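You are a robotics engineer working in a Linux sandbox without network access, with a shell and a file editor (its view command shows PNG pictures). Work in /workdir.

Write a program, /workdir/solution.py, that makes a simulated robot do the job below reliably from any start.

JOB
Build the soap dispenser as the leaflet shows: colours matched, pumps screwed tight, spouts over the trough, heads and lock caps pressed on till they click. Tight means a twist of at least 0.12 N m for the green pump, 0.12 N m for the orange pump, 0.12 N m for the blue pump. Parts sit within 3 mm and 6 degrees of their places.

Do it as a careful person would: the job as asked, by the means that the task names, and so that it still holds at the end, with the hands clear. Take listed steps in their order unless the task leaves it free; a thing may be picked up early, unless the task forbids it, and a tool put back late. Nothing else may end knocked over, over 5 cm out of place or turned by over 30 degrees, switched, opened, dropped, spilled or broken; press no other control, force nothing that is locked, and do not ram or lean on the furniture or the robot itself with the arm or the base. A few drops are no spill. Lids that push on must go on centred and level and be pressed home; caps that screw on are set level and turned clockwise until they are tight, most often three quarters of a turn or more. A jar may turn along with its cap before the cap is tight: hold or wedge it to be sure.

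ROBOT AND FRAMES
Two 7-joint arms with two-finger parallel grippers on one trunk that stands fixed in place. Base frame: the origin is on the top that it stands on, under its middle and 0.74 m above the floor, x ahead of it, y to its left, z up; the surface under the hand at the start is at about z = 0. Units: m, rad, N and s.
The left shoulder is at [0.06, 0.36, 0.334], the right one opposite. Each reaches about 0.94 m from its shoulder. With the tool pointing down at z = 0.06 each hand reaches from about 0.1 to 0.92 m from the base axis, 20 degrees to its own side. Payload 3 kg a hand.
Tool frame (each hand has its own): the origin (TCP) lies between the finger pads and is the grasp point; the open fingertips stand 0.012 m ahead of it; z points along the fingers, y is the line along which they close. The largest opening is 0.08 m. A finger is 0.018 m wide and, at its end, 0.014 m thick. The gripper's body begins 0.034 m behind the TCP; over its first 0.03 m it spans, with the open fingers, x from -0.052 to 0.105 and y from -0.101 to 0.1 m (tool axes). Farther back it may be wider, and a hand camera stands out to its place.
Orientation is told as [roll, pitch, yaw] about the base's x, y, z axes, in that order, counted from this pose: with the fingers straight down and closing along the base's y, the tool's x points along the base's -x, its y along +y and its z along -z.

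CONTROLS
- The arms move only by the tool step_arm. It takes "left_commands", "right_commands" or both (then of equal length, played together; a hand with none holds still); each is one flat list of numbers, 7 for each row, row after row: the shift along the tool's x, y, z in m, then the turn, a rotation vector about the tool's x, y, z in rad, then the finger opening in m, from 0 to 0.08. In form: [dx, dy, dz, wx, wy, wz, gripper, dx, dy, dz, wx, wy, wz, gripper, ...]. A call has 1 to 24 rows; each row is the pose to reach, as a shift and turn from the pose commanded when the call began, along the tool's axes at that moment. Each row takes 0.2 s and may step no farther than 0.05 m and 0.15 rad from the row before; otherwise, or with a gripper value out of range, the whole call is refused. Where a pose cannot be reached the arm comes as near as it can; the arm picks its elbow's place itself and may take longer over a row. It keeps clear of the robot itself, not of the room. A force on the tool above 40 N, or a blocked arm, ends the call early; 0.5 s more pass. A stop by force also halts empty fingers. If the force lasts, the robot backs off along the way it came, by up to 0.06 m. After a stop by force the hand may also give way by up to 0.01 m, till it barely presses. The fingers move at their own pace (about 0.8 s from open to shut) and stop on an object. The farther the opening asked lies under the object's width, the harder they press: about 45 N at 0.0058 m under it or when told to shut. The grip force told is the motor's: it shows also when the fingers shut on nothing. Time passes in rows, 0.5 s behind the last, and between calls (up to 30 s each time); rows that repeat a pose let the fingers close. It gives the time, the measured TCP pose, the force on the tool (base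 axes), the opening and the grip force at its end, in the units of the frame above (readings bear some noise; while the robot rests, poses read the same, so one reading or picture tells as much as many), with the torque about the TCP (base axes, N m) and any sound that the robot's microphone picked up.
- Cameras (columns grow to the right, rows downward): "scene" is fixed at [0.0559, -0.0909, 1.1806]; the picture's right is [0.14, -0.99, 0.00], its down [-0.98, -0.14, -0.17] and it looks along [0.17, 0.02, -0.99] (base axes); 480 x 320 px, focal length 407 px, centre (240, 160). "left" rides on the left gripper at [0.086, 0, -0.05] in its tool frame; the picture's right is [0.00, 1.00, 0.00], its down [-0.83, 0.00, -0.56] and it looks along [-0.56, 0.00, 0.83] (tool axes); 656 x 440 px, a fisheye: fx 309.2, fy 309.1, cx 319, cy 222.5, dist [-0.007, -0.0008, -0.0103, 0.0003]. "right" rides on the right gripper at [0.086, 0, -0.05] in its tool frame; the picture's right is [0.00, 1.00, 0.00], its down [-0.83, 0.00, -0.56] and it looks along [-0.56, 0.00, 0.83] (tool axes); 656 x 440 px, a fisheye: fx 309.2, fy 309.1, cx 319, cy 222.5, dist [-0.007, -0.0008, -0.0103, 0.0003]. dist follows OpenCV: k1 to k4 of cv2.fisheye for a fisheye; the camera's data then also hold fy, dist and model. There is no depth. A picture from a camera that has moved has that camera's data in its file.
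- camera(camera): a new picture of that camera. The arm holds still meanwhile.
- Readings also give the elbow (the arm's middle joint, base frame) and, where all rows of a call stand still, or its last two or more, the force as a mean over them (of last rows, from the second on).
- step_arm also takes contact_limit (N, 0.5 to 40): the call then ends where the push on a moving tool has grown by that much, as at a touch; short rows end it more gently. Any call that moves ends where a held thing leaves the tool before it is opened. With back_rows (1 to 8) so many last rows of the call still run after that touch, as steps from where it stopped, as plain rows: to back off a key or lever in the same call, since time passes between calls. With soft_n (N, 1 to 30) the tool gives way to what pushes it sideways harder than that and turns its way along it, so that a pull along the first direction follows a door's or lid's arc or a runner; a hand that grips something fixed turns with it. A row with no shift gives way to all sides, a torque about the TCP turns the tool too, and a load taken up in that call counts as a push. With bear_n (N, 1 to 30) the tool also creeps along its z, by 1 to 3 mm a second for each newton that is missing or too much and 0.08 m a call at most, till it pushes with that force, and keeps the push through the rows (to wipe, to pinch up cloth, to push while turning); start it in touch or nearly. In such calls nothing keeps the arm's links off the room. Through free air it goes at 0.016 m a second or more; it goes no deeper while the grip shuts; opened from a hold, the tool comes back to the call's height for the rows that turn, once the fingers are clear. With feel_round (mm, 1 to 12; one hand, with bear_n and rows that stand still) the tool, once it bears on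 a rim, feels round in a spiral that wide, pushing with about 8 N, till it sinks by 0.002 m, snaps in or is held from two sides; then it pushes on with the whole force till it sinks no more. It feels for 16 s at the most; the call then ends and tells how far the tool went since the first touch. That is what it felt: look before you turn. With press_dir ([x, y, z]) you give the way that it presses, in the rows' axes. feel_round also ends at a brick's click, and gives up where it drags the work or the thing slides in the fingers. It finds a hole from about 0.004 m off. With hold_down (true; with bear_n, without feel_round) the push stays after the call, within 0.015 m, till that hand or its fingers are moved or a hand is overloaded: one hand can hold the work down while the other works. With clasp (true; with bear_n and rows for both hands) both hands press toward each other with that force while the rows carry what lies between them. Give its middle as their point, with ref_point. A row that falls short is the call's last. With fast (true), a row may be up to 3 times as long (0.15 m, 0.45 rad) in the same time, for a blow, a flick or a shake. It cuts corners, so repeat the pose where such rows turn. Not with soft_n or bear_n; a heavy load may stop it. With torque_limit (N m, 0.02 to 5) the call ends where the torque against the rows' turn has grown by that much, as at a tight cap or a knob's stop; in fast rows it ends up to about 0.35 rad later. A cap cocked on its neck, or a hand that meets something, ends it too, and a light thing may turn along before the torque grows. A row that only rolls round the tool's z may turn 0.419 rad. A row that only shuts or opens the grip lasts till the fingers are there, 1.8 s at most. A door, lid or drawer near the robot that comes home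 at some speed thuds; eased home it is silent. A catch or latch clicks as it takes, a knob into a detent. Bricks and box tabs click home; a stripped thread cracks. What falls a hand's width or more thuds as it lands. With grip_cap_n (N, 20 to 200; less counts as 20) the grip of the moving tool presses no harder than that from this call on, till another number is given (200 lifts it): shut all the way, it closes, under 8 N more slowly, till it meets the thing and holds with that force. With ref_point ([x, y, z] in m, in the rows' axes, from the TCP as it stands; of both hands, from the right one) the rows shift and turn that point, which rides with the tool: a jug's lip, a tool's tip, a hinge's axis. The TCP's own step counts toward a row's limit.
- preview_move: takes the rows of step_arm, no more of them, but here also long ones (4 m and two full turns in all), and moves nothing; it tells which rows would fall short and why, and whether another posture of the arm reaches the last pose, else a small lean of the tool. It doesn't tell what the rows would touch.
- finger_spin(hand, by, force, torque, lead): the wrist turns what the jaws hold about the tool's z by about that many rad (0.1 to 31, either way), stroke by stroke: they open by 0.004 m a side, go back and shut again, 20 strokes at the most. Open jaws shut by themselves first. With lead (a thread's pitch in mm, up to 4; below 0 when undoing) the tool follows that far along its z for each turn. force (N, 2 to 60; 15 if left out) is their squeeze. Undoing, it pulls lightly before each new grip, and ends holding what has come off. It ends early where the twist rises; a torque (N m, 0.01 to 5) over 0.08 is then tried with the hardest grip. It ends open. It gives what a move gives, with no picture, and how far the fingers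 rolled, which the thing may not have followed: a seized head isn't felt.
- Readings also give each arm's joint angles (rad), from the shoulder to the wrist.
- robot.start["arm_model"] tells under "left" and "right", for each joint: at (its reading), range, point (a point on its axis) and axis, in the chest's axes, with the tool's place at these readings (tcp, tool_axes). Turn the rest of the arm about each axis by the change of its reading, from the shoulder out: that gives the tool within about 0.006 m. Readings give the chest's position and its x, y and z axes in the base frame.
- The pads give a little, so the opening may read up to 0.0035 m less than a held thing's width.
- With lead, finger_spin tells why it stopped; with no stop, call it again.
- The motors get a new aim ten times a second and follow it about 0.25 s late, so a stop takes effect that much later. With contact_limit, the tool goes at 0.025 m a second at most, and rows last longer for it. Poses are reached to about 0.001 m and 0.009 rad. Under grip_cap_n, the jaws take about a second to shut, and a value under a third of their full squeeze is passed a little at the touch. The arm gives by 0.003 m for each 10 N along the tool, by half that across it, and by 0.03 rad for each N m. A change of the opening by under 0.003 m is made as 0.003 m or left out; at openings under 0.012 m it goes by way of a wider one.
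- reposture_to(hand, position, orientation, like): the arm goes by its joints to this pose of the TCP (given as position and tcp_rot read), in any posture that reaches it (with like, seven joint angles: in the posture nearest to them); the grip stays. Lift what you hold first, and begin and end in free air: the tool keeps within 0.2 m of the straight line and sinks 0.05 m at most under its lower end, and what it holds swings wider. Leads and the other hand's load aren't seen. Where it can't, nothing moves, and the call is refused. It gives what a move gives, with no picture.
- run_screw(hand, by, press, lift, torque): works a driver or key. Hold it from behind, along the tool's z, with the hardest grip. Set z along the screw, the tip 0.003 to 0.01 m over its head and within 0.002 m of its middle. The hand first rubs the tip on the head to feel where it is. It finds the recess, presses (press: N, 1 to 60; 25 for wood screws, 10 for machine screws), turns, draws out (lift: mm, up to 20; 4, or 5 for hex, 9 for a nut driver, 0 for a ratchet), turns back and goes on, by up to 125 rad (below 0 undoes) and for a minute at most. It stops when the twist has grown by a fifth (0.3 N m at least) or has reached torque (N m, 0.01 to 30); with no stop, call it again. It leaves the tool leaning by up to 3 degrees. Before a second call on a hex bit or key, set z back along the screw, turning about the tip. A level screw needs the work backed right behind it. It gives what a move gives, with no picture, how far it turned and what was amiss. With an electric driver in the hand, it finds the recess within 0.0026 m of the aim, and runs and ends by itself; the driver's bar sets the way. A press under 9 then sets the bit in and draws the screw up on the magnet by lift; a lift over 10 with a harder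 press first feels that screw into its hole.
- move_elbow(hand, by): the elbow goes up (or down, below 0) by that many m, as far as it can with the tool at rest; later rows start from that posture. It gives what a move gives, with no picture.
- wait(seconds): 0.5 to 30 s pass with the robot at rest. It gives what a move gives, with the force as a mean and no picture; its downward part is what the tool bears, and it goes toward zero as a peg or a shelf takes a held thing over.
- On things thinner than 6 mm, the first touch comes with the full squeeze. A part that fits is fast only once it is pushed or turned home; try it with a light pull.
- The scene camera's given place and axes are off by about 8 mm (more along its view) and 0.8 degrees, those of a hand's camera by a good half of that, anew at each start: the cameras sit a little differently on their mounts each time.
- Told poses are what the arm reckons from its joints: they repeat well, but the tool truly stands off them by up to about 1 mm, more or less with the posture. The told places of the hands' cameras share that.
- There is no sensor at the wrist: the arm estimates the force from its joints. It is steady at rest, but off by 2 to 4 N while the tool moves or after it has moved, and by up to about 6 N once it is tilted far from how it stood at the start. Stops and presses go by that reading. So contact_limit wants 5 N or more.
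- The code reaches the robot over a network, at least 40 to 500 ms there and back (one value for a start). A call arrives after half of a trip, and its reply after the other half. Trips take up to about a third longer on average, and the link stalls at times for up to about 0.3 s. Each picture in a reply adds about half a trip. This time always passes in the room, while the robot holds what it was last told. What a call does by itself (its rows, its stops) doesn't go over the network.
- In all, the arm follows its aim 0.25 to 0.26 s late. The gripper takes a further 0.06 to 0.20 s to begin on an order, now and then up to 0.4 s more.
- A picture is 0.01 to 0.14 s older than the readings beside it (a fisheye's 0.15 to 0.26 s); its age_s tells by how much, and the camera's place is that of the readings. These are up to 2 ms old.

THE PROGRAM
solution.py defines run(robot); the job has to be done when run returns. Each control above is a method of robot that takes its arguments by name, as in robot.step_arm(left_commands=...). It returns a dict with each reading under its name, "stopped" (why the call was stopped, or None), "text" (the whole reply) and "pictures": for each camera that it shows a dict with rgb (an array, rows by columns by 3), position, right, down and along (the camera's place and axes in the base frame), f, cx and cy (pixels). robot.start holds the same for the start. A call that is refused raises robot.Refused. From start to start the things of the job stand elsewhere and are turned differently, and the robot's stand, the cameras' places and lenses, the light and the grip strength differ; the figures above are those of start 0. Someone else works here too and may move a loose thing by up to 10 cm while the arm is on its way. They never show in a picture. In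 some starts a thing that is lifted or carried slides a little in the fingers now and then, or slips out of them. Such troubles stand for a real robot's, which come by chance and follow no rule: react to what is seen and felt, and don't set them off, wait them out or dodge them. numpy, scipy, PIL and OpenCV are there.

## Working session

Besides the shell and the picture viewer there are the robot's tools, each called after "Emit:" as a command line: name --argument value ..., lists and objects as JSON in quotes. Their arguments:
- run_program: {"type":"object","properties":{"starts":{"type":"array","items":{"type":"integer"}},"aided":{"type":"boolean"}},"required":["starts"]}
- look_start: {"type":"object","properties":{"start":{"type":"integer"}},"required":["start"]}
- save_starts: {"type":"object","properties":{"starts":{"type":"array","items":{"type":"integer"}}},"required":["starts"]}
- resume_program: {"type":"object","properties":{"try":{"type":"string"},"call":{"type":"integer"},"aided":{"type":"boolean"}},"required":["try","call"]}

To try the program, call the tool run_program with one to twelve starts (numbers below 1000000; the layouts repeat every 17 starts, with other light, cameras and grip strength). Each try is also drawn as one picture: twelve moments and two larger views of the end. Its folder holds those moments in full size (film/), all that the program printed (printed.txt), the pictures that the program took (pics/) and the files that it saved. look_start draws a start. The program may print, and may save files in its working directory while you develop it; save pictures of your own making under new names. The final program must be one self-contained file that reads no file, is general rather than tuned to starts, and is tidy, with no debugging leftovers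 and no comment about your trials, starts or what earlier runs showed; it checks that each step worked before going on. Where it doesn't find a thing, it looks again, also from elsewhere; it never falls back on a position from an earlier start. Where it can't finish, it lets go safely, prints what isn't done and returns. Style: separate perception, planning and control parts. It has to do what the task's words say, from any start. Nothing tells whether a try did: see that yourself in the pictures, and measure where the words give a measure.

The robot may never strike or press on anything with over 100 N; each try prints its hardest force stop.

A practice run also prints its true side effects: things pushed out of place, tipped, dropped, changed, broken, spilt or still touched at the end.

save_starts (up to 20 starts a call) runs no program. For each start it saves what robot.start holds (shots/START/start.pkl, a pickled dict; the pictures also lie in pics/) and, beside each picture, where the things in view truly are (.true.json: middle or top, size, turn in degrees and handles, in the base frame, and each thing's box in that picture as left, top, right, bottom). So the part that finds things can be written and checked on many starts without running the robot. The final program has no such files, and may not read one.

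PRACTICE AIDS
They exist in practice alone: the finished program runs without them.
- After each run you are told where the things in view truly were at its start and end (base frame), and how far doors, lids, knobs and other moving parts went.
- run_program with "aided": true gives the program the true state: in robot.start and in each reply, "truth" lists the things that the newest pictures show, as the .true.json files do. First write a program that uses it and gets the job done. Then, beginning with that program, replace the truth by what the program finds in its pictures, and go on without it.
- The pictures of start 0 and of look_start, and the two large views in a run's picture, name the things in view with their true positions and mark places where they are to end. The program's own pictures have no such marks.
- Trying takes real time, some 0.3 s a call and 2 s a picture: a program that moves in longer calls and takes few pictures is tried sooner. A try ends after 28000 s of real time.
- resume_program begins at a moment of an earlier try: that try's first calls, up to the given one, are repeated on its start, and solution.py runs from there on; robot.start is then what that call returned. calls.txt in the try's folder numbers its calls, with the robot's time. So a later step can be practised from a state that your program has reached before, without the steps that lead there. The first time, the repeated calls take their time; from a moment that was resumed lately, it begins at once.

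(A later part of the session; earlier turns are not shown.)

Emit:
run_program --starts '[51,52,53,54,55,56,57,58,59,60,61,62]' --aided true

```text
start 51: the program ran to its end; ended at 1554 s after 920 calls; force stops 1, the hardest at 40 N; side effects: none; picture: runs/037_start51/film.png
truly, at the start (base frame, m): dispenser stand middle [0.287, -0.115, 0.054], turned -98.0 degrees; green square bottle middle [0.342, 0.374, 0.051], turned -97.0 degrees; green name plate middle [0.235, 0.123, 0.022], turned -103.0 degrees; orange square bottle middle [0.157, 0.097, 0.051], turned 57.0 degrees; orange name plate middle [0.251, 0.191, 0.022], turned -103.0 degrees; blue square bottle middle [0.544, 0.278, 0.051], turned 27.0 degrees; blue name plate middle [0.267, 0.259, 0.022], turned -103.0 degrees; lock bar middle [0.42, -0.141, 0.015], turned -87.0 degrees; drip trough middle [0.419, 0.169, 0.009], turned -95.0 degrees; green pump middle [0.377, -0.501, 0.076], turned -84.0 degrees; green pump head middle [0.209, -0.626, 0.01], turned -15.0 degrees; orange pump middle [0.362, -0.362, 0.076], turned -84.0 degrees; orange pump head middle [0.466, -0.326, 0.01], turned 48.0 degrees; blue pump middle [0.369, -0.431, 0.076], turned -84.0 degrees; blue pump head middle [0.193, -0.505, 0.009], turned -110.0 degrees; lock cap middle [0.261, 0.046, 0.01], turned 110.0 degrees
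truly, at the end (base frame, m): dispenser stand middle [0.259, -0.198, 0.054], turned -95.0 degrees; green square bottle middle [0.29, -0.134, 0.061], turned 175.0 degrees; green name plate middle [0.254, -0.131, 0.026], turned 85.0 degrees; orange square bottle middle [0.285, -0.2, 0.061], turned -5.0 degrees; orange name plate middle [0.251, -0.196, 0.026], turned 85.0 degrees; blue square bottle middle [0.28, -0.266, 0.061], turned -5.0 degrees; blue name plate middle [0.244, -0.263, 0.026], turned 85.0 degrees; lock bar middle [0.354, -0.173, 0.003], turned 88.0 degrees; drip trough middle [0.222, -0.195, 0.019], turned 85.0 degrees; green pump middle [0.377, -0.501, 0.076], turned -84.0 degrees; green pump head middle [0.209, -0.626, 0.01], turned -15.0 degrees; orange pump middle [0.362, -0.362, 0.076], turned -84.0 degrees; orange pump head middle [0.406, 0.105, 0.01], turned -136.0 degrees; blue pump middle [0.369, -0.431, 0.076], turned -84.0 degrees; blue pump head middle [0.193, -0.505, 0.009], turned -110.0 degrees; lock cap middle [0.58, -0.551, 0.01], turned -17.0 degrees
lock bar: the stand is not where it was
lock bar: the stand is not where it was
lock bar: the lock bar has slipped out of the fingers
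lock bar: no hand can get at it
lock bar: no hand can get at it
lock bar: no hand can get at it
lock bar: no hand can get at it
lock bar: no hand can get at it
lock bar: no hand can get at it
not done: lock bar, lock cap, lock cap, green pump, orange pump, blue pump, green pump head, orange pump head, blue pump head

start 52: the program did not end by itself; ended at 381 s after 215 calls; force stops 0; side effects: none; picture: runs/037_start52/film.png
truly, at the start (base frame, m): dispenser stand middle [0.262, 0.3, 0.054], turned -90.0 degrees; green square bottle middle [0.29, 0.499, 0.051], turned -82.0 degrees; green name plate middle [0.159, 0.501, 0.022], turned -88.0 degrees; orange square bottle middle [0.067, 0.619, 0.051], turned 82.0 degrees; orange name plate middle [0.158, 0.571, 0.022], turned -88.0 degrees; blue square bottle middle [0.334, 0.579, 0.051], turned -34.0 degrees; blue name plate middle [0.156, 0.641, 0.022], turned -88.0 degrees; lock bar middle [0.404, 0.255, 0.015], turned -94.0 degrees; drip trough middle [0.227, 0.612, 0.009], turned 94.0 degrees; green pump middle [0.309, -0.079, 0.076], turned -97.0 degrees; orange pump middle [0.327, 0.06, 0.076], turned -97.0 degrees; blue pump middle [0.318, -0.009, 0.076], turned -97.0 degrees; blue pump head middle [0.456, -0.018, 0.01], turned -132.0 degrees; lock cap middle [0.398, 0.455, 0.01], turned -175.0 degrees; lock cap middle [0.275, 0.134, 0.01], turned -2.0 degrees; slotted block middle [0.158, 0.571, 0.007], turned -88.0 degrees
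truly, at the end (base frame, m): dispenser stand middle [0.262, 0.3, 0.054], turned -90.0 degrees; green square bottle middle [0.29, 0.499, 0.051], turned -82.0 degrees; green name plate middle [0.159, 0.501, 0.022], turned -88.0 degrees; orange square bottle middle [0.067, 0.619, 0.051], turned 82.0 degrees; orange name plate middle [0.158, 0.571, 0.022], turned -88.0 degrees; blue square bottle middle [0.334, 0.579, 0.051], turned -34.0 degrees; blue name plate middle [0.156, 0.641, 0.022], turned -88.0 degrees; lock bar middle [0.404, 0.255, 0.015], turned -94.0 degrees; drip trough middle [0.227, 0.612, 0.009], turned 94.0 degrees; green pump middle [0.309, -0.079, 0.076], turned -97.0 degrees; green pump head middle [0.026, 0.176, 0.01], turned 179.0 degrees; orange pump middle [0.327, 0.06, 0.076], turned -97.0 degrees; orange pump head middle [0.151, 0.123, 0.01], turned -7.0 degrees; blue pump middle [0.318, -0.009, 0.076], turned -97.0 degrees; blue pump head middle [0.456, -0.018, 0.01], turned -132.0 degrees; lock cap middle [0.398, 0.455, 0.01], turned -175.0 degrees

start 53: the program ran to its end; ended at 2465 s after 1204 calls; force stops 1, the hardest at 40 N; side effects: ds head board was pushed out of place; picture: runs/037_start53/film.png
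truly, at the start (base frame, m): dispenser stand middle [0.318, -0.077, 0.054], turned -96.0 degrees; green square bottle middle [0.096, 0.217, 0.051], turned 135.0 degrees; green name plate middle [0.239, 0.191, 0.022], turned -85.0 degrees; orange square bottle middle [0.391, 0.297, 0.051], turned -91.0 degrees; orange name plate middle [0.233, 0.261, 0.022], turned -85.0 degrees; blue square bottle middle [0.44, 0.411, 0.051], turned 47.0 degrees; blue name plate middle [0.227, 0.331, 0.022], turned -85.0 degrees; lock bar middle [0.453, -0.013, 0.015], turned -98.0 degrees; drip trough middle [0.318, 0.19, 0.009], turned -95.0 degrees; green pump middle [0.351, -0.428, 0.076], turned -94.0 degrees; green pump head middle [0.239, -0.399, 0.01], turned 174.0 degrees; orange pump middle [0.36, -0.288, 0.076], turned -94.0 degrees; orange pump head middle [0.216, -0.201, 0.01], turned -178.0 degrees; blue pump middle [0.356, -0.358, 0.076], turned -94.0 degrees; blue pump head middle [0.475, -0.247, 0.01], turned 147.0 degrees; lock cap middle [0.128, 0.147, 0.01], turned -175.0 degrees
truly, at the end (base frame, m): dispenser stand middle [0.318, -0.076, 0.054], turned -96.0 degrees; green square bottle middle [0.351, -0.013, 0.061], turned -97.0 degrees; green name plate middle [0.315, -0.009, 0.026], turned -96.0 degrees; orange square bottle middle [0.344, -0.079, 0.061], turned 172.0 degrees; orange name plate middle [0.308, -0.075, 0.026], turned -96.0 degrees; blue square bottle middle [0.337, -0.145, 0.061], turned -98.0 degrees; blue name plate middle [0.301, -0.14, 0.026], turned 84.0 degrees; lock bar middle [0.344, -0.078, 0.095], turned -96.0 degrees; drip trough middle [0.282, -0.073, 0.019], turned -96.0 degrees; green pump middle [0.351, -0.013, 0.086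], turned -11.0 degrees; green pump head middle [0.151, -0.355, 0.01], turned 176.0 degrees; orange pump middle [0.344, -0.079, 0.086], turned -101.0 degrees; orange pump head middle [0.405, 0.245, 0.01], turned -136.0 degrees; blue pump middle [0.337, -0.145, 0.086], turned -71.0 degrees; blue pump head middle [0.475, -0.247, 0.01], turned 147.0 degrees; lock cap middle [0.333, -0.191, 0.108], turned -104.0 degrees
trough: the trough did not stay as it was put
green pump head: the green pump head is not where it was
green pump head: no hand can get at it
green pump head: no hand can get at it
green pump head: no hand can get at it
green pump head: no hand can get at it
green pump head: no hand can get at it
green pump head: no hand can get at it
green pump head: no hand can get at it
green pump head: no hand can get at it
not done: green pump head, orange pump head, blue pump head

start 54: the program ran to its end; ended at 3105 s after 1280 calls; force stops 0; side effects: none; picture: runs/037_start54/film.png
truly, at the start (base frame, m): dispenser stand middle [0.282, -0.279, 0.054], turned -93.0 degrees; green square bottle middle [0.531, 0.056, 0.051], turned -139.0 degrees; orange square bottle middle [0.361, -0.089, 0.051], turned 174.0 degrees; blue square bottle middle [0.358, 0.2, 0.051], turned -36.0 degrees; lock bar middle [0.441, -0.24, 0.015], turned -93.0 degrees; drip trough middle [0.273, -0.006, 0.009], turned -86.0 degrees; green pump middle [0.413, -0.576, 0.076], turned -88.0 degrees; green pump head middle [0.154, -0.658, 0.01], turned 154.0 degrees; orange pump middle [0.408, -0.436, 0.076], turned -88.0 degrees; orange pump head middle [0.189, -0.58, 0.01], turned 87.0 degrees; blue pump middle [0.411, -0.506, 0.076], turned -88.0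 degrees; blue pump head middle [0.139, -0.465, 0.01], turned -23.0 degrees; lock cap middle [0.337, 0.01, 0.01], turned 163.0 degrees; lock cap middle [0.184, -0.335, 0.01], turned -33.0 degrees; pump rest middle [0.411, -0.506, 0.045], turned -88.0 degrees; dispenser leaflet middle [0.618, -0.36, 0.133], turned -92.0 degrees
truly, at the end (base frame, m): dispenser stand middle [0.282, -0.279, 0.054], turned -93.0 degrees; green square bottle middle [0.531, 0.056, 0.051], turned -139.0 degrees; green name plate middle [0.277, -0.212, 0.026], turned -94.0 degrees; orange square bottle middle [0.361, -0.089, 0.051], turned 174.0 degrees; orange name plate middle [0.272, -0.279, 0.026], turned -94.0 degrees; blue square bottle middle [0.358, 0.2, 0.051], turned -36.0 degrees; blue name plate middle [0.122, -0.009, 0.022], turned -93.0 degrees; lock bar middle [0.441, -0.24, 0.015], turned -93.0 degrees; drip trough middle [0.273, -0.006, 0.009], turned -86.0 degrees; green pump middle [0.413, -0.576, 0.076], turned -88.0 degrees; green pump head middle [0.154, -0.658, 0.01], turned 154.0 degrees; orange pump middle [0.408, -0.436, 0.076], turned -88.0 degrees; orange pump head middle [0.189, -0.58, 0.01], turned 87.0 degrees; blue pump middle [0.411, -0.506, 0.076], turned -88.0 degrees; blue pump head middle [0.366, -0.764, 0.01], turned -46.0 degrees; lock cap middle [0.337, 0.01, 0.01], turned 163.0 degrees
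green name plate: something is in the way
orange name plate: the orange name plate did not stay as it was put
blue name plate: something is in the way
blue name plate: something is in the way
blue name plate: something is in the way
blue name plate: something is in the way
blue name plate: something is in the way
blue name plate: no hand can get at it
blue name plate: no hand can get at it
blue name plate: no hand can get at it
blue name plate: no hand can get at it
not done: blue name plate, trough, green bottle, orange bottle, blue bottle, lock bar, lock cap, lock cap, green pump, orange pump, blue pump, green pump head, orange pump head, blue pump head

start 55: the program ran to its end; ended at 1934 s after 912 calls; force stops 1, the hardest at 40 N; side effects: none; picture: runs/037_start55/film.png
truly, at the start (base frame, m): dispenser stand middle [0.333, -0.12, 0.054], turned 87.0 degrees; green square bottle middle [0.441, 0.12, 0.051], turned -21.0 degrees; green name plate middle [0.279, 0.116, 0.022], turned -71.0 degrees; orange square bottle middle [0.152, -0.136, 0.051], turned -18.0 degrees; orange name plate middle [0.256, 0.182, 0.022], turned -71.0 degrees; blue square bottle middle [0.17, -0.013, 0.051], turned -176.0 degrees; blue name plate middle [0.233, 0.248, 0.022], turned -71.0 degrees; lock bar middle [0.476, -0.129, 0.015], turned -95.0 degrees; drip trough middle [0.368, 0.199, 0.009], turned -86.0 degrees; green pump middle [0.42, -0.498, 0.076], turned -128.0 degrees; green pump head middle [0.231, -0.307, 0.01], turned -102.0 degrees; orange pump middle [0.506, -0.387, 0.076], turned -128.0 degrees; orange pump head middle [0.283, -0.596, 0.01], turned 100.0 degrees; blue pump middle [0.463, -0.443, 0.076], turned -128.0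 degrees; blue pump head middle [0.417, -0.637, 0.01], turned 106.0 degrees; lock cap middle [0.131, -0.243, 0.01], turned -62.0 degrees
truly, at the end (base frame, m): dispenser stand middle [0.333, -0.12, 0.054], turned 87.0 degrees; green square bottle middle [0.304, -0.184, 0.061], turned -93.0 degrees; green name plate middle [0.339, -0.186, 0.026], turned 87.0 degrees; orange square bottle middle [0.308, -0.119, 0.061], turned -3.0 degrees; orange name plate middle [0.343, -0.12, 0.026], turned -93.0 degrees; blue square bottle middle [0.31, -0.053, 0.061], turned -93.0 degrees; blue name plate middle [0.346, -0.054, 0.026], turned -93.0 degrees; lock bar middle [0.307, -0.119, 0.095], turned -92.0 degrees; drip trough middle [0.37, -0.121, 0.019], turned 87.0 degrees; green pump middle [0.304, -0.184, 0.086], turned -41.0 degrees; green pump head middle [0.324, -0.185, 0.136], turned 86.0 degrees; orange pump middle [0.308, -0.119, 0.086], turned -70.0 degrees; orange pump head middle [0.328, -0.12, 0.136], turned 87.0 degrees; blue pump middle [0.31, -0.053, 0.086], turned 34.0 degrees; blue pump head middle [0.33, -0.054, 0.136], turned 87.0 degrees; lock cap middle [0.313, -0.006, 0.108], turned -140.0 degrees
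lock bar: the lock bar is not where it was
the dispenser is built

start 56: the program did not end by itself; ended at 439 s after 256 calls; force stops 0; side effects: none; picture: runs/037_start56/film.png
truly, at the start (base frame, m): dispenser stand middle [0.204, -0.088, 0.054], turned -61.0 degrees; green square bottle middle [0.391, 0.218, 0.051], turned 84.0 degrees; green name plate middle [0.21, 0.159, 0.022], turned -91.0 degrees; orange square bottle middle [0.348, 0.117, 0.051], turned 59.0 degrees; orange name plate middle [0.21, 0.229, 0.022], turned -91.0 degrees; blue square bottle middle [0.511, 0.249, 0.051], turned 176.0 degrees; blue name plate middle [0.211, 0.299, 0.022], turned -91.0 degrees; lock bar middle [0.427, -0.059, 0.015], turned -72.0 degrees; drip trough middle [0.275, 0.33, 0.009], turned -92.0 degrees; green pump middle [0.384, -0.428, 0.076], turned -84.0 degrees; green pump head middle [0.228, -0.413, 0.018], turned 7.0 degrees; orange pump middle [0.369, -0.289, 0.076], turned -84.0 degrees; orange pump head middle [0.377, -0.51, 0.01], turned 82.0 degrees; blue pump middle [0.376, -0.359, 0.076], turned -84.0 degrees; blue pump head middle [0.487, -0.315, 0.01], turned -133.0 degrees; lock cap middle [0.16, 0.088, 0.01], turned -108.0 degrees
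truly, at the end (base frame, m): dispenser stand middle [0.204, -0.088, 0.054], turned -61.0 degrees; green square bottle middle [0.391, 0.218, 0.051], turned 84.0 degrees; green name plate middle [0.21, 0.159, 0.022], turned -91.0 degrees; orange square bottle middle [0.348, 0.117, 0.051], turned 59.0 degrees; orange name plate middle [0.21, 0.229, 0.022], turned -91.0 degrees; blue square bottle middle [0.511, 0.249, 0.051], turned 176.0 degrees; blue name plate middle [0.211, 0.299, 0.022], turned -91.0 degrees; lock bar middle [0.427, -0.059, 0.015], turned -72.0 degrees; drip trough middle [0.275, 0.33, 0.009], turned -92.0 degrees; green pump middle [0.384, -0.428, 0.076], turned -84.0 degrees; green pump head middle [0.228, -0.413, 0.018], turned 7.0 degrees; orange pump middle [0.369, -0.289, 0.076], turned -84.0 degrees; orange pump head middle [0.377, -0.51, 0.01], turned 82.0 degrees; blue pump middle [0.376, -0.359, 0.076], turned -84.0 degrees; blue pump head middle [0.487, -0.315, 0.01], turned -133.0 degrees; lock cap middle [0.16, 0.088, 0.01], turned -108.0 degrees

start 57: the program ran to its end; ended at 1910 s after 944 calls; force stops 1, the hardest at 40 N; side effects: none; picture: runs/037_start57/film.png
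truly, at the start (base frame, m): dispenser stand middle [0.324, 0.302, 0.054], turned -96.0 degrees; green square bottle middle [0.262, 0.508, 0.051], turned -171.0 degrees; green name plate middle [0.233, 0.627, 0.022], turned -93.0 degrees; orange square bottle middle [0.377, 0.571, 0.051], turned 98.0 degrees; orange name plate middle [0.236, 0.697, 0.022], turned -93.0 degrees; blue square bottle middle [0.445, 0.621, 0.051], turned -174.0 degrees; blue name plate middle [0.239, 0.766, 0.022], turned -93.0 degrees; lock bar middle [0.477, 0.299, 0.015], turned -93.0 degrees; drip trough middle [0.315, 0.659, 0.009], turned -88.0 degrees; green pump middle [0.385, -0.038, 0.076], turned -83.0 degrees; green pump head middle [0.563, 0.035, 0.01], turned -71.0 degrees; orange pump middle [0.369, 0.101, 0.076], turned -83.0 degrees; orange pump head middle [0.13, 0.064, 0.01], turned 45.0 degrees; blue pump middle [0.377, 0.032, 0.076], turned -83.0 degrees; blue pump head middle [0.256, -0.104, 0.01], turned -76.0 degrees; lock cap middle [0.436, 0.491, 0.01], turned -122.0 degrees
truly, at the end (base frame, m): dispenser stand middle [0.325, 0.302, 0.054], turned -96.0 degrees; green square bottle middle [0.36, 0.365, 0.061], turned -96.0 degrees; green name plate middle [0.323, 0.369, 0.026], turned 83.0 degrees; orange square bottle middle [0.352, 0.3, 0.061], turned -6.0 degrees; orange name plate middle [0.316, 0.303, 0.026], turned -96.0 degrees; blue square bottle middle [0.345, 0.234, 0.061], turned 84.0 degrees; blue name plate middle [0.309, 0.239, 0.026], turned -97.0 degrees; lock bar middle [0.352, 0.299, 0.095], turned -96.0 degrees; drip trough middle [0.289, 0.306, 0.019], turned -97.0 degrees; green pump middle [0.36, 0.365, 0.086], turned -134.0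 degrees; green pump head middle [0.34, 0.367, 0.136], turned -97.0 degrees; orange pump middle [0.352, 0.3, 0.086], turned -29.0 degrees; orange pump head middle [0.332, 0.302, 0.136], turned -95.0 degrees; blue pump middle [0.345, 0.234, 0.086], turned -135.0 degrees; blue pump head middle [0.325, 0.237, 0.136], turned -96.0 degrees; lock cap middle [0.339, 0.187, 0.108], turned -174.0 degrees
lock cap: something is in the way
lock cap: something is in the way
the dispenser is built

start 58: the program ran to its end; ended at 1820 s after 934 calls; force stops 0; side effects: none; picture: runs/037_start58/film.png
truly, at the start (base frame, m): dispenser stand middle [0.287, -0.059, 0.054], turned -83.0 degrees; green square bottle middle [0.421, 0.222, 0.051], turned -165.0 degrees; green name plate middle [0.285, 0.132, 0.022], turned -100.0 degrees; orange square bottle middle [0.424, 0.108, 0.051], turned -32.0 degrees; orange name plate middle [0.296, 0.201, 0.022], turned -100.0 degrees; blue square bottle middle [0.022, 0.102, 0.051], turned -167.0 degrees; blue name plate middle [0.308, 0.27, 0.022], turned -100.0 degrees; lock bar middle [0.415, -0.134, 0.015], turned -90.0 degrees; drip trough middle [0.117, 0.024, 0.009], turned 75.0 degrees; green pump middle [0.437, -0.493, 0.076], turned -91.0 degrees; green pump head middle [0.177, -0.121, 0.01], turned 173.0 degrees; orange pump middle [0.44, -0.353, 0.076], turned -91.0 degrees; orange pump head middle [0.085, -0.166, 0.01], turned -132.0 degrees; blue pump middle [0.438, -0.423, 0.076], turned -91.0 degrees; blue pump head middle [0.269, -0.591, 0.01], turned -145.0 degrees; lock cap middle [0.362, -0.283, 0.01], turned 172.0 degrees
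truly, at the end (base frame, m): dispenser stand middle [0.287, -0.059, 0.054], turned -83.0 degrees; green square bottle middle [0.306, 0.01, 0.061], turned -173.0 degrees; green name plate middle [0.27, 0.006, 0.026], turned -83.0 degrees; orange square bottle middle [0.313, -0.057, 0.061], turned 6.0 degrees; orange name plate middle [0.278, -0.06, 0.026], turned 97.0 degrees; blue square bottle middle [0.322, -0.121, 0.061], turned -83.0 degrees; blue name plate middle [0.286, -0.125, 0.026], turned 96.0 degrees; lock bar middle [0.314, -0.056, 0.095], turned -83.0 degrees; drip trough middle [0.252, -0.063, 0.019], turned -83.0 degrees; green pump middle [0.306, 0.01, 0.086], turned -24.0 degrees; green pump head middle [0.286, 0.007, 0.136], turned -83.0 degrees; orange pump middle [0.313, -0.057, 0.086], turned -68.0 degrees; orange pump head middle [0.293, -0.058, 0.136], turned -85.0 degrees; blue pump middle [0.322, -0.121, 0.086], turned -10.0 degrees; blue pump head middle [0.301, -0.124, 0.136], turned -83.0 degrees; lock cap middle [0.327, -0.168, 0.109], turned -127.0 degrees
blue name plate: the blue name plate has slipped out of the fingers
blue pump: it binds before it is down
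the dispenser is built

start 59: the program ran to its end; ended at 2910 s after 1062 calls; force stops 0; side effects: none; picture: runs/037_start59/film.png
truly, at the start (base frame, m): dispenser stand middle [0.285, -0.265, 0.054], turned -96.0 degrees; green square bottle middle [0.468, -0.093, 0.051], turned 82.0 degrees; green name plate middle [0.265, 0.014, 0.022], turned -101.0 degrees; orange square bottle middle [0.569, 0.103, 0.051], turned 46.0 degrees; orange name plate middle [0.278, 0.082, 0.022], turned -101.0 degrees; blue square bottle middle [0.368, 0.181, 0.051], turned -99.0 degrees; blue name plate middle [0.291, 0.151, 0.022], turned -101.0 degrees; lock bar middle [0.455, -0.261, 0.015], turned -91.0 degrees; drip trough middle [0.48, 0.012, 0.009], turned 174.0 degrees; green pump middle [0.401, -0.637, 0.076], turned -85.0 degrees; green pump head middle [0.113, -0.55, 0.01], turned 47.0 degrees; orange pump middle [0.389, -0.498, 0.076], turned -85.0 degrees; orange pump head middle [0.165, -0.72, 0.01], turned -65.0 degrees; blue pump middle [0.395, -0.567, 0.076], turned -85.0 degrees; blue pump head middle [0.107, -0.22, 0.01], turned -156.0 degrees; lock cap middle [0.391, -0.359, 0.01], turned -69.0 degrees
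truly, at the end (base frame, m): dispenser stand middle [0.284, -0.265, 0.054], turned -96.0 degrees; green square bottle middle [0.317, -0.202, 0.061], turned 175.0 degrees; green name plate middle [0.281, -0.197, 0.026], turned -96.0 degrees; orange square bottle middle [0.312, -0.267, 0.062], turned -6.0 degrees; orange name plate middle [0.275, -0.264, 0.026], turned -96.0 degrees; blue square bottle middle [0.306, -0.332, 0.062], turned -6.0 degrees; blue name plate middle [0.268, -0.329, 0.026], turned 84.0 degrees; lock bar middle [0.314, -0.267, 0.102], turned -94.0 degrees; drip trough middle [0.247, -0.261, 0.019], turned 84.0 degrees; green pump middle [0.401, -0.637, 0.076], turned -85.0 degrees; green pump head middle [0.113, -0.55, 0.01], turned 47.0 degrees; orange pump middle [0.389, -0.498, 0.076], turned -85.0 degrees; orange pump head middle [0.165, -0.72, 0.01], turned -65.0 degrees; blue pump middle [0.395, -0.567, 0.076], turned -85.0 degrees; blue pump head middle [0.107, -0.22, 0.01], turned -156.0 degrees; lock cap middle [0.42, 0.01, 0.01], turned -54.0 degrees
lock bar: the lock bar did not stay as it was put
lock bar: no hand can get at it
lock bar: no hand can get at it
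lock bar: no hand can get at it
lock bar: no hand can get at it
lock bar: no hand can get at it
lock bar: no hand can get at it
lock bar: no hand can get at it
lock bar: no hand can get at it
not done: lock bar, lock cap, lock cap, green pump, orange pump, blue pump, green pump head, orange pump head, blue pump head

start 60: the program ran to its end; ended at 6328 s after 2921 calls; force stops 11, the hardest at 40 N; side effects: none; picture: runs/037_start60/film.png
truly, at the start (base frame, m): dispenser stand middle [0.327, 0.226, 0.054], turned -93.0 degrees; green square bottle middle [0.559, 0.633, 0.051], turned 45.0 degrees; green name plate middle [0.206, 0.404, 0.022], turned -84.0 degrees; orange square bottle middle [0.175, 0.225, 0.051], turned 139.0 degrees; orange name plate middle [0.199, 0.474, 0.022], turned -84.0 degrees; blue square bottle middle [0.443, 0.628, 0.051], turned 27.0 degrees; blue name plate middle [0.192, 0.543, 0.022], turned -84.0 degrees; lock bar middle [0.455, 0.248, 0.015], turned -86.0 degrees; drip trough middle [0.324, 0.587, 0.009], turned 103.0 degrees; green pump middle [0.373, -0.169, 0.076], turned -85.0 degrees; green pump head middle [0.196, -0.093, 0.01], turned 134.0 degrees; orange pump middle [0.361, -0.029, 0.076], turned -85.0 degrees; orange pump head middle [0.455, 0.006, 0.01], turned -28.0 degrees; blue pump middle [0.367, -0.099, 0.076], turned -85.0 degrees; blue pump head middle [0.151, 0.099, 0.01], turned -49.0 degrees; lock cap middle [0.167, 0.61, 0.01], turned 133.0 degrees
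truly, at the end (base frame, m): dispenser stand middle [0.323, 0.226, 0.054], turned -95.0 degrees; green square bottle middle [0.354, 0.289, 0.061], turned -4.0 degrees; green name plate middle [0.319, 0.295, 0.031], turned -95.0 degrees; orange square bottle middle [0.349, 0.224, 0.061], turned 85.0 degrees; orange name plate middle [0.313, 0.228, 0.026], turned 85.0 degrees; blue square bottle middle [0.344, 0.158, 0.061], turned -95.0 degrees; blue name plate middle [0.308, 0.162, 0.026], turned 85.0 degrees; lock bar middle [0.412, 0.218, 0.009], turned 89.0 degrees; drip trough middle [0.287, 0.23, 0.019], turned 85.0 degrees; green pump middle [0.373, -0.169, 0.076], turned -85.0 degrees; green pump head middle [0.196, -0.093, 0.01], turned 134.0 degrees; orange pump middle [0.361, -0.029, 0.076], turned -85.0 degrees; orange pump head middle [0.526, 0.583, 0.01], turned -134.0 degrees; blue pump middle [0.367, -0.099, 0.076], turned -85.0 degrees; blue pump head middle [0.151, 0.099, 0.01], turned -49.0 degrees; lock cap middle [0.167, 0.61, 0.01], turned 133.0 degrees
green name plate: the green name plate has slipped out of the fingers
green name plate: the green name plate has slipped out of the fingers
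green name plate: the green name plate has slipped out of the fingers
green name plate: it does not get to its seat
green name plate: the green name plate has slipped out of the fingers
green name plate: it does not get to its seat
blue name plate: it does not go into its seat
blue name plate: it does not go into its seat
blue name plate: the blue name plate has slipped out of the fingers
blue name plate: the blue name plate has slipped out of the fingers
blue name plate: the blue name plate did not stay as it was put
blue name plate: the blue name plate did not stay as it was put
blue name plate: the blue name plate has slipped out of the fingers
blue name plate: the blue name plate did not stay as it was put
lock bar: the lock bar has slipped out of the fingers
lock bar: no hand can get at it
lock bar: no hand can get at it
lock bar: no hand can get at it
lock bar: no hand can get at it
lock bar: no hand can get at it
lock bar: no hand can get at it
lock bar: no hand can get at it
lock bar: no hand can get at it
not done: lock bar, lock cap, lock cap, green pump, orange pump, blue pump, green pump head, orange pump head, blue pump head

start 61: the program ran to its end; ended at 1672 s after 795 calls; force stops 1, the hardest at 40 N; side effects: none; picture: runs/037_start61/film.png
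truly, at the start (base frame, m): dispenser stand middle [0.318, -0.13, 0.054], turned -93.0 degrees; green square bottle middle [0.399, 0.172, 0.051], turned -15.0 degrees; green name plate middle [0.191, 0.104, 0.022], turned -57.0 degrees; orange square bottle middle [0.42, 0.087, 0.051], turned 73.0 degrees; orange name plate middle [0.152, 0.163, 0.022], turned -57.0 degrees; blue square bottle middle [0.158, -0.057, 0.051], turned -91.0 degrees; lock bar middle [0.461, -0.153, 0.015], turned -98.0 degrees; drip trough middle [0.299, 0.139, 0.009], turned -64.0 degrees; green pump middle [0.35, -0.568, 0.076], turned -96.0 degrees; green pump head middle [0.19, -0.393, 0.01], turned -51.0 degrees; orange pump middle [0.364, -0.429, 0.076], turned -96.0 degrees; orange pump head middle [0.175, -0.249, 0.01], turned -87.0 degrees; blue pump middle [0.357, -0.499, 0.076], turned -96.0 degrees; blue pump head middle [0.354, -0.332, 0.01], turned -31.0 degrees; lock cap middle [0.242, -0.321, 0.01], turned -107.0 degrees; lock cap middle [0.203, -0.18, 0.01], turned -130.0 degrees
truly, at the end (base frame, m): dispenser stand middle [0.318, -0.13, 0.054], turned -93.0 degrees; green square bottle middle [0.348, -0.065, 0.061], turned -4.0 degrees; green name plate middle [0.312, -0.063, 0.026], turned -93.0 degrees; orange square bottle middle [0.345, -0.132, 0.061], turned 87.0 degrees; orange name plate middle [0.309, -0.128, 0.031], turned 87.0 degrees; blue square bottle middle [0.341, -0.198, 0.061], turned -3.0 degrees; blue name plate middle [0.305, -0.195, 0.026], turned 87.0 degrees; lock bar middle [0.345, -0.131, 0.095], turned -93.0 degrees; drip trough middle [0.282, -0.129, 0.019], turned 87.0 degrees; green pump middle [0.348, -0.065, 0.086], turned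 6.0 degrees; green pump head middle [0.328, -0.064, 0.136], turned -93.0 degrees; orange pump middle [0.345, -0.132, 0.086], turned -54.0 degrees; orange pump head middle [0.325, -0.131, 0.136], turned -93.0 degrees; blue pump middle [0.341, -0.198, 0.086], turned -113.0 degrees; blue pump head middle [0.321, -0.196, 0.136], turned -93.0 degrees; lock cap middle [0.339, -0.244, 0.108], turned -51.0 degrees
the dispenser is built

start 62: the program ran to its end; ended at 2981 s after 1465 calls; force stops 0; side effects: none; picture: runs/037_start62/film.png
truly, at the start (base frame, m): dispenser stand middle [0.335, -0.043, 0.054], turned -90.0 degrees; green square bottle middle [0.438, 0.453, 0.051], turned -146.0 degrees; orange square bottle middle [0.341, 0.188, 0.051], turned -162.0 degrees; blue square bottle middle [0.424, 0.139, 0.051], turned -164.0 degrees; lock bar middle [0.459, -0.055, 0.015], turned -87.0 degrees; drip trough middle [0.127, 0.101, 0.009], turned 90.0 degrees; green pump middle [0.379, -0.442, 0.076], turned -113.0 degrees; green pump head middle [0.124, -0.164, 0.01], turned -82.0 degrees; orange pump middle [0.432, -0.313, 0.076], turned -113.0 degrees; orange pump head middle [0.233, -0.364, 0.008], turned -137.0 degrees; blue pump middle [0.405, -0.378, 0.076], turned -113.0 degrees; blue pump head middle [0.195, -0.26, 0.01], turned 10.0 degrees; dispenser leaflet middle [0.615, -0.17, 0.133], turned -89.0 degrees; pump rest middle [0.405, -0.378, 0.045], turned -113.0 degrees; bar rest middle [0.459, -0.055, 0.006], turned -87.0 degrees; head board middle [0.277, -0.348, 0.008], turned -90.0 degrees
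truly, at the end (base frame, m): dispenser stand middle [0.335, -0.043, 0.054], turned -90.0 degrees; green square bottle middle [0.362, 0.022, 0.061], turned 90.0 degrees; green name plate middle [0.326, 0.024, 0.026], turned -90.0 degrees; orange square bottle middle [0.362, -0.044, 0.061], turned 180.0 degrees; orange name plate middle [0.325, -0.043, 0.026], turned 90.0 degrees; blue square bottle middle [0.362, -0.11, 0.061], turned 179.0 degrees; blue name plate middle [0.327, -0.109, 0.026], turned 90.0 degrees; lock bar middle [0.362, -0.044, 0.095], turned -90.0 degrees; drip trough middle [0.299, -0.042, 0.019], turned 90.0 degrees; green pump middle [0.362, 0.022, 0.086], turned -38.0 degrees; green pump head middle [0.342, 0.022, 0.136], turned -90.0 degrees; orange pump middle [0.362, -0.044, 0.086], turned -53.0 degrees; orange pump head middle [0.342, -0.044, 0.136], turned -90.0 degrees; blue pump middle [0.362, -0.11, 0.086], turned -113.0 degrees; blue pump head middle [0.341, -0.11, 0.136], turned -91.0 degrees; lock cap middle [0.361, -0.156, 0.108], turned -63.0 degrees
green name plate: something is in the way
green name plate: something is in the way
green name plate: something is in the way
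green name plate: something is in the way
green name plate: something is in the way
green name plate: something is in the way
green name plate: the fingers missed it
trough: the trough is not where it was
orange pump head: it does not go into its seat
orange pump head: it does not go into its seat
orange pump head: it does not go into its seat
the dispenser is built
```

```bash
cd /workdir
for s in 52 56; do echo "--- $s"; cat runs/037_start$s/printed.txt | tail -5; tail -4 runs/037_start$s/log.txt | cut -c1-200; tail -3 runs/037_start$s/calls.txt; ls runs/037_start$s | grep -v '^v[0-9]' | tr '\n' ' '; done; dmesg 2>/dev/null | tail -5; free -m; cat /sys/fs/cgroup/memory.events /sys/fs/cgroup/memory.peak /sys/fs/cgroup/memory.max 2>/dev/null; df -h /workdir | tail -1
```

```text
--- 52
cal 8 0.82 [-0.7 4.5 -0.7|0.1 -0.7 -0.4]
locate 1 14 doubt ['orange bottle', 'green pump', 'orange pump'] moved ['leaflet[479.4 319.2 2.5|49.6 -44.5 -75.4]']
locate 2 20 doubt ['orange bottle', 'blue bottle', 'lock cap'] moved []
   fallen orange bottle [67.2 618.5 85.6|134.4 117.6 1.8] 0.93/352 askew=True T[0.5, -1.4, -16.5] yaw-0.4 tilt0/178
208 379.6 s reposture_to
209 380.7 s wait
210 380.9 s camera
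calls.txt film film.png locate1.pkl locate2.pkl log.txt pics printed.txt solution.py --- 56
cal 8 0.81 [3.2 1.7 -2.9|-0.2 0.0 -0.6]
cal 8 0.78 [4.1 -5.1 0.5|-0.1 -0.3 1.3]
locate 1 14 doubt ['green bottle', 'orange bottle', 'blue bottle', 'green pump', 'orange pump', 'blue pump', 'green pump head', 'orange pump head', 'blue pump head', 'lock cap'] moved []
locate 2 34 doubt ['orange bottle', 'lock cap', 'lock cap'] moved []
254 436.8 s reposture_to
255 438.2 s wait
256 438.6 s camera
calls.txt film film.png locate1.pkl locate2.pkl log.txt pics printed.txt solution.py                total        used        free      shared  buff/cache   available
Mem:            3984         370        3324          13         533        3614
Swap:              0           0           0
/dev/vda        252G   15G   67G  18% /
```

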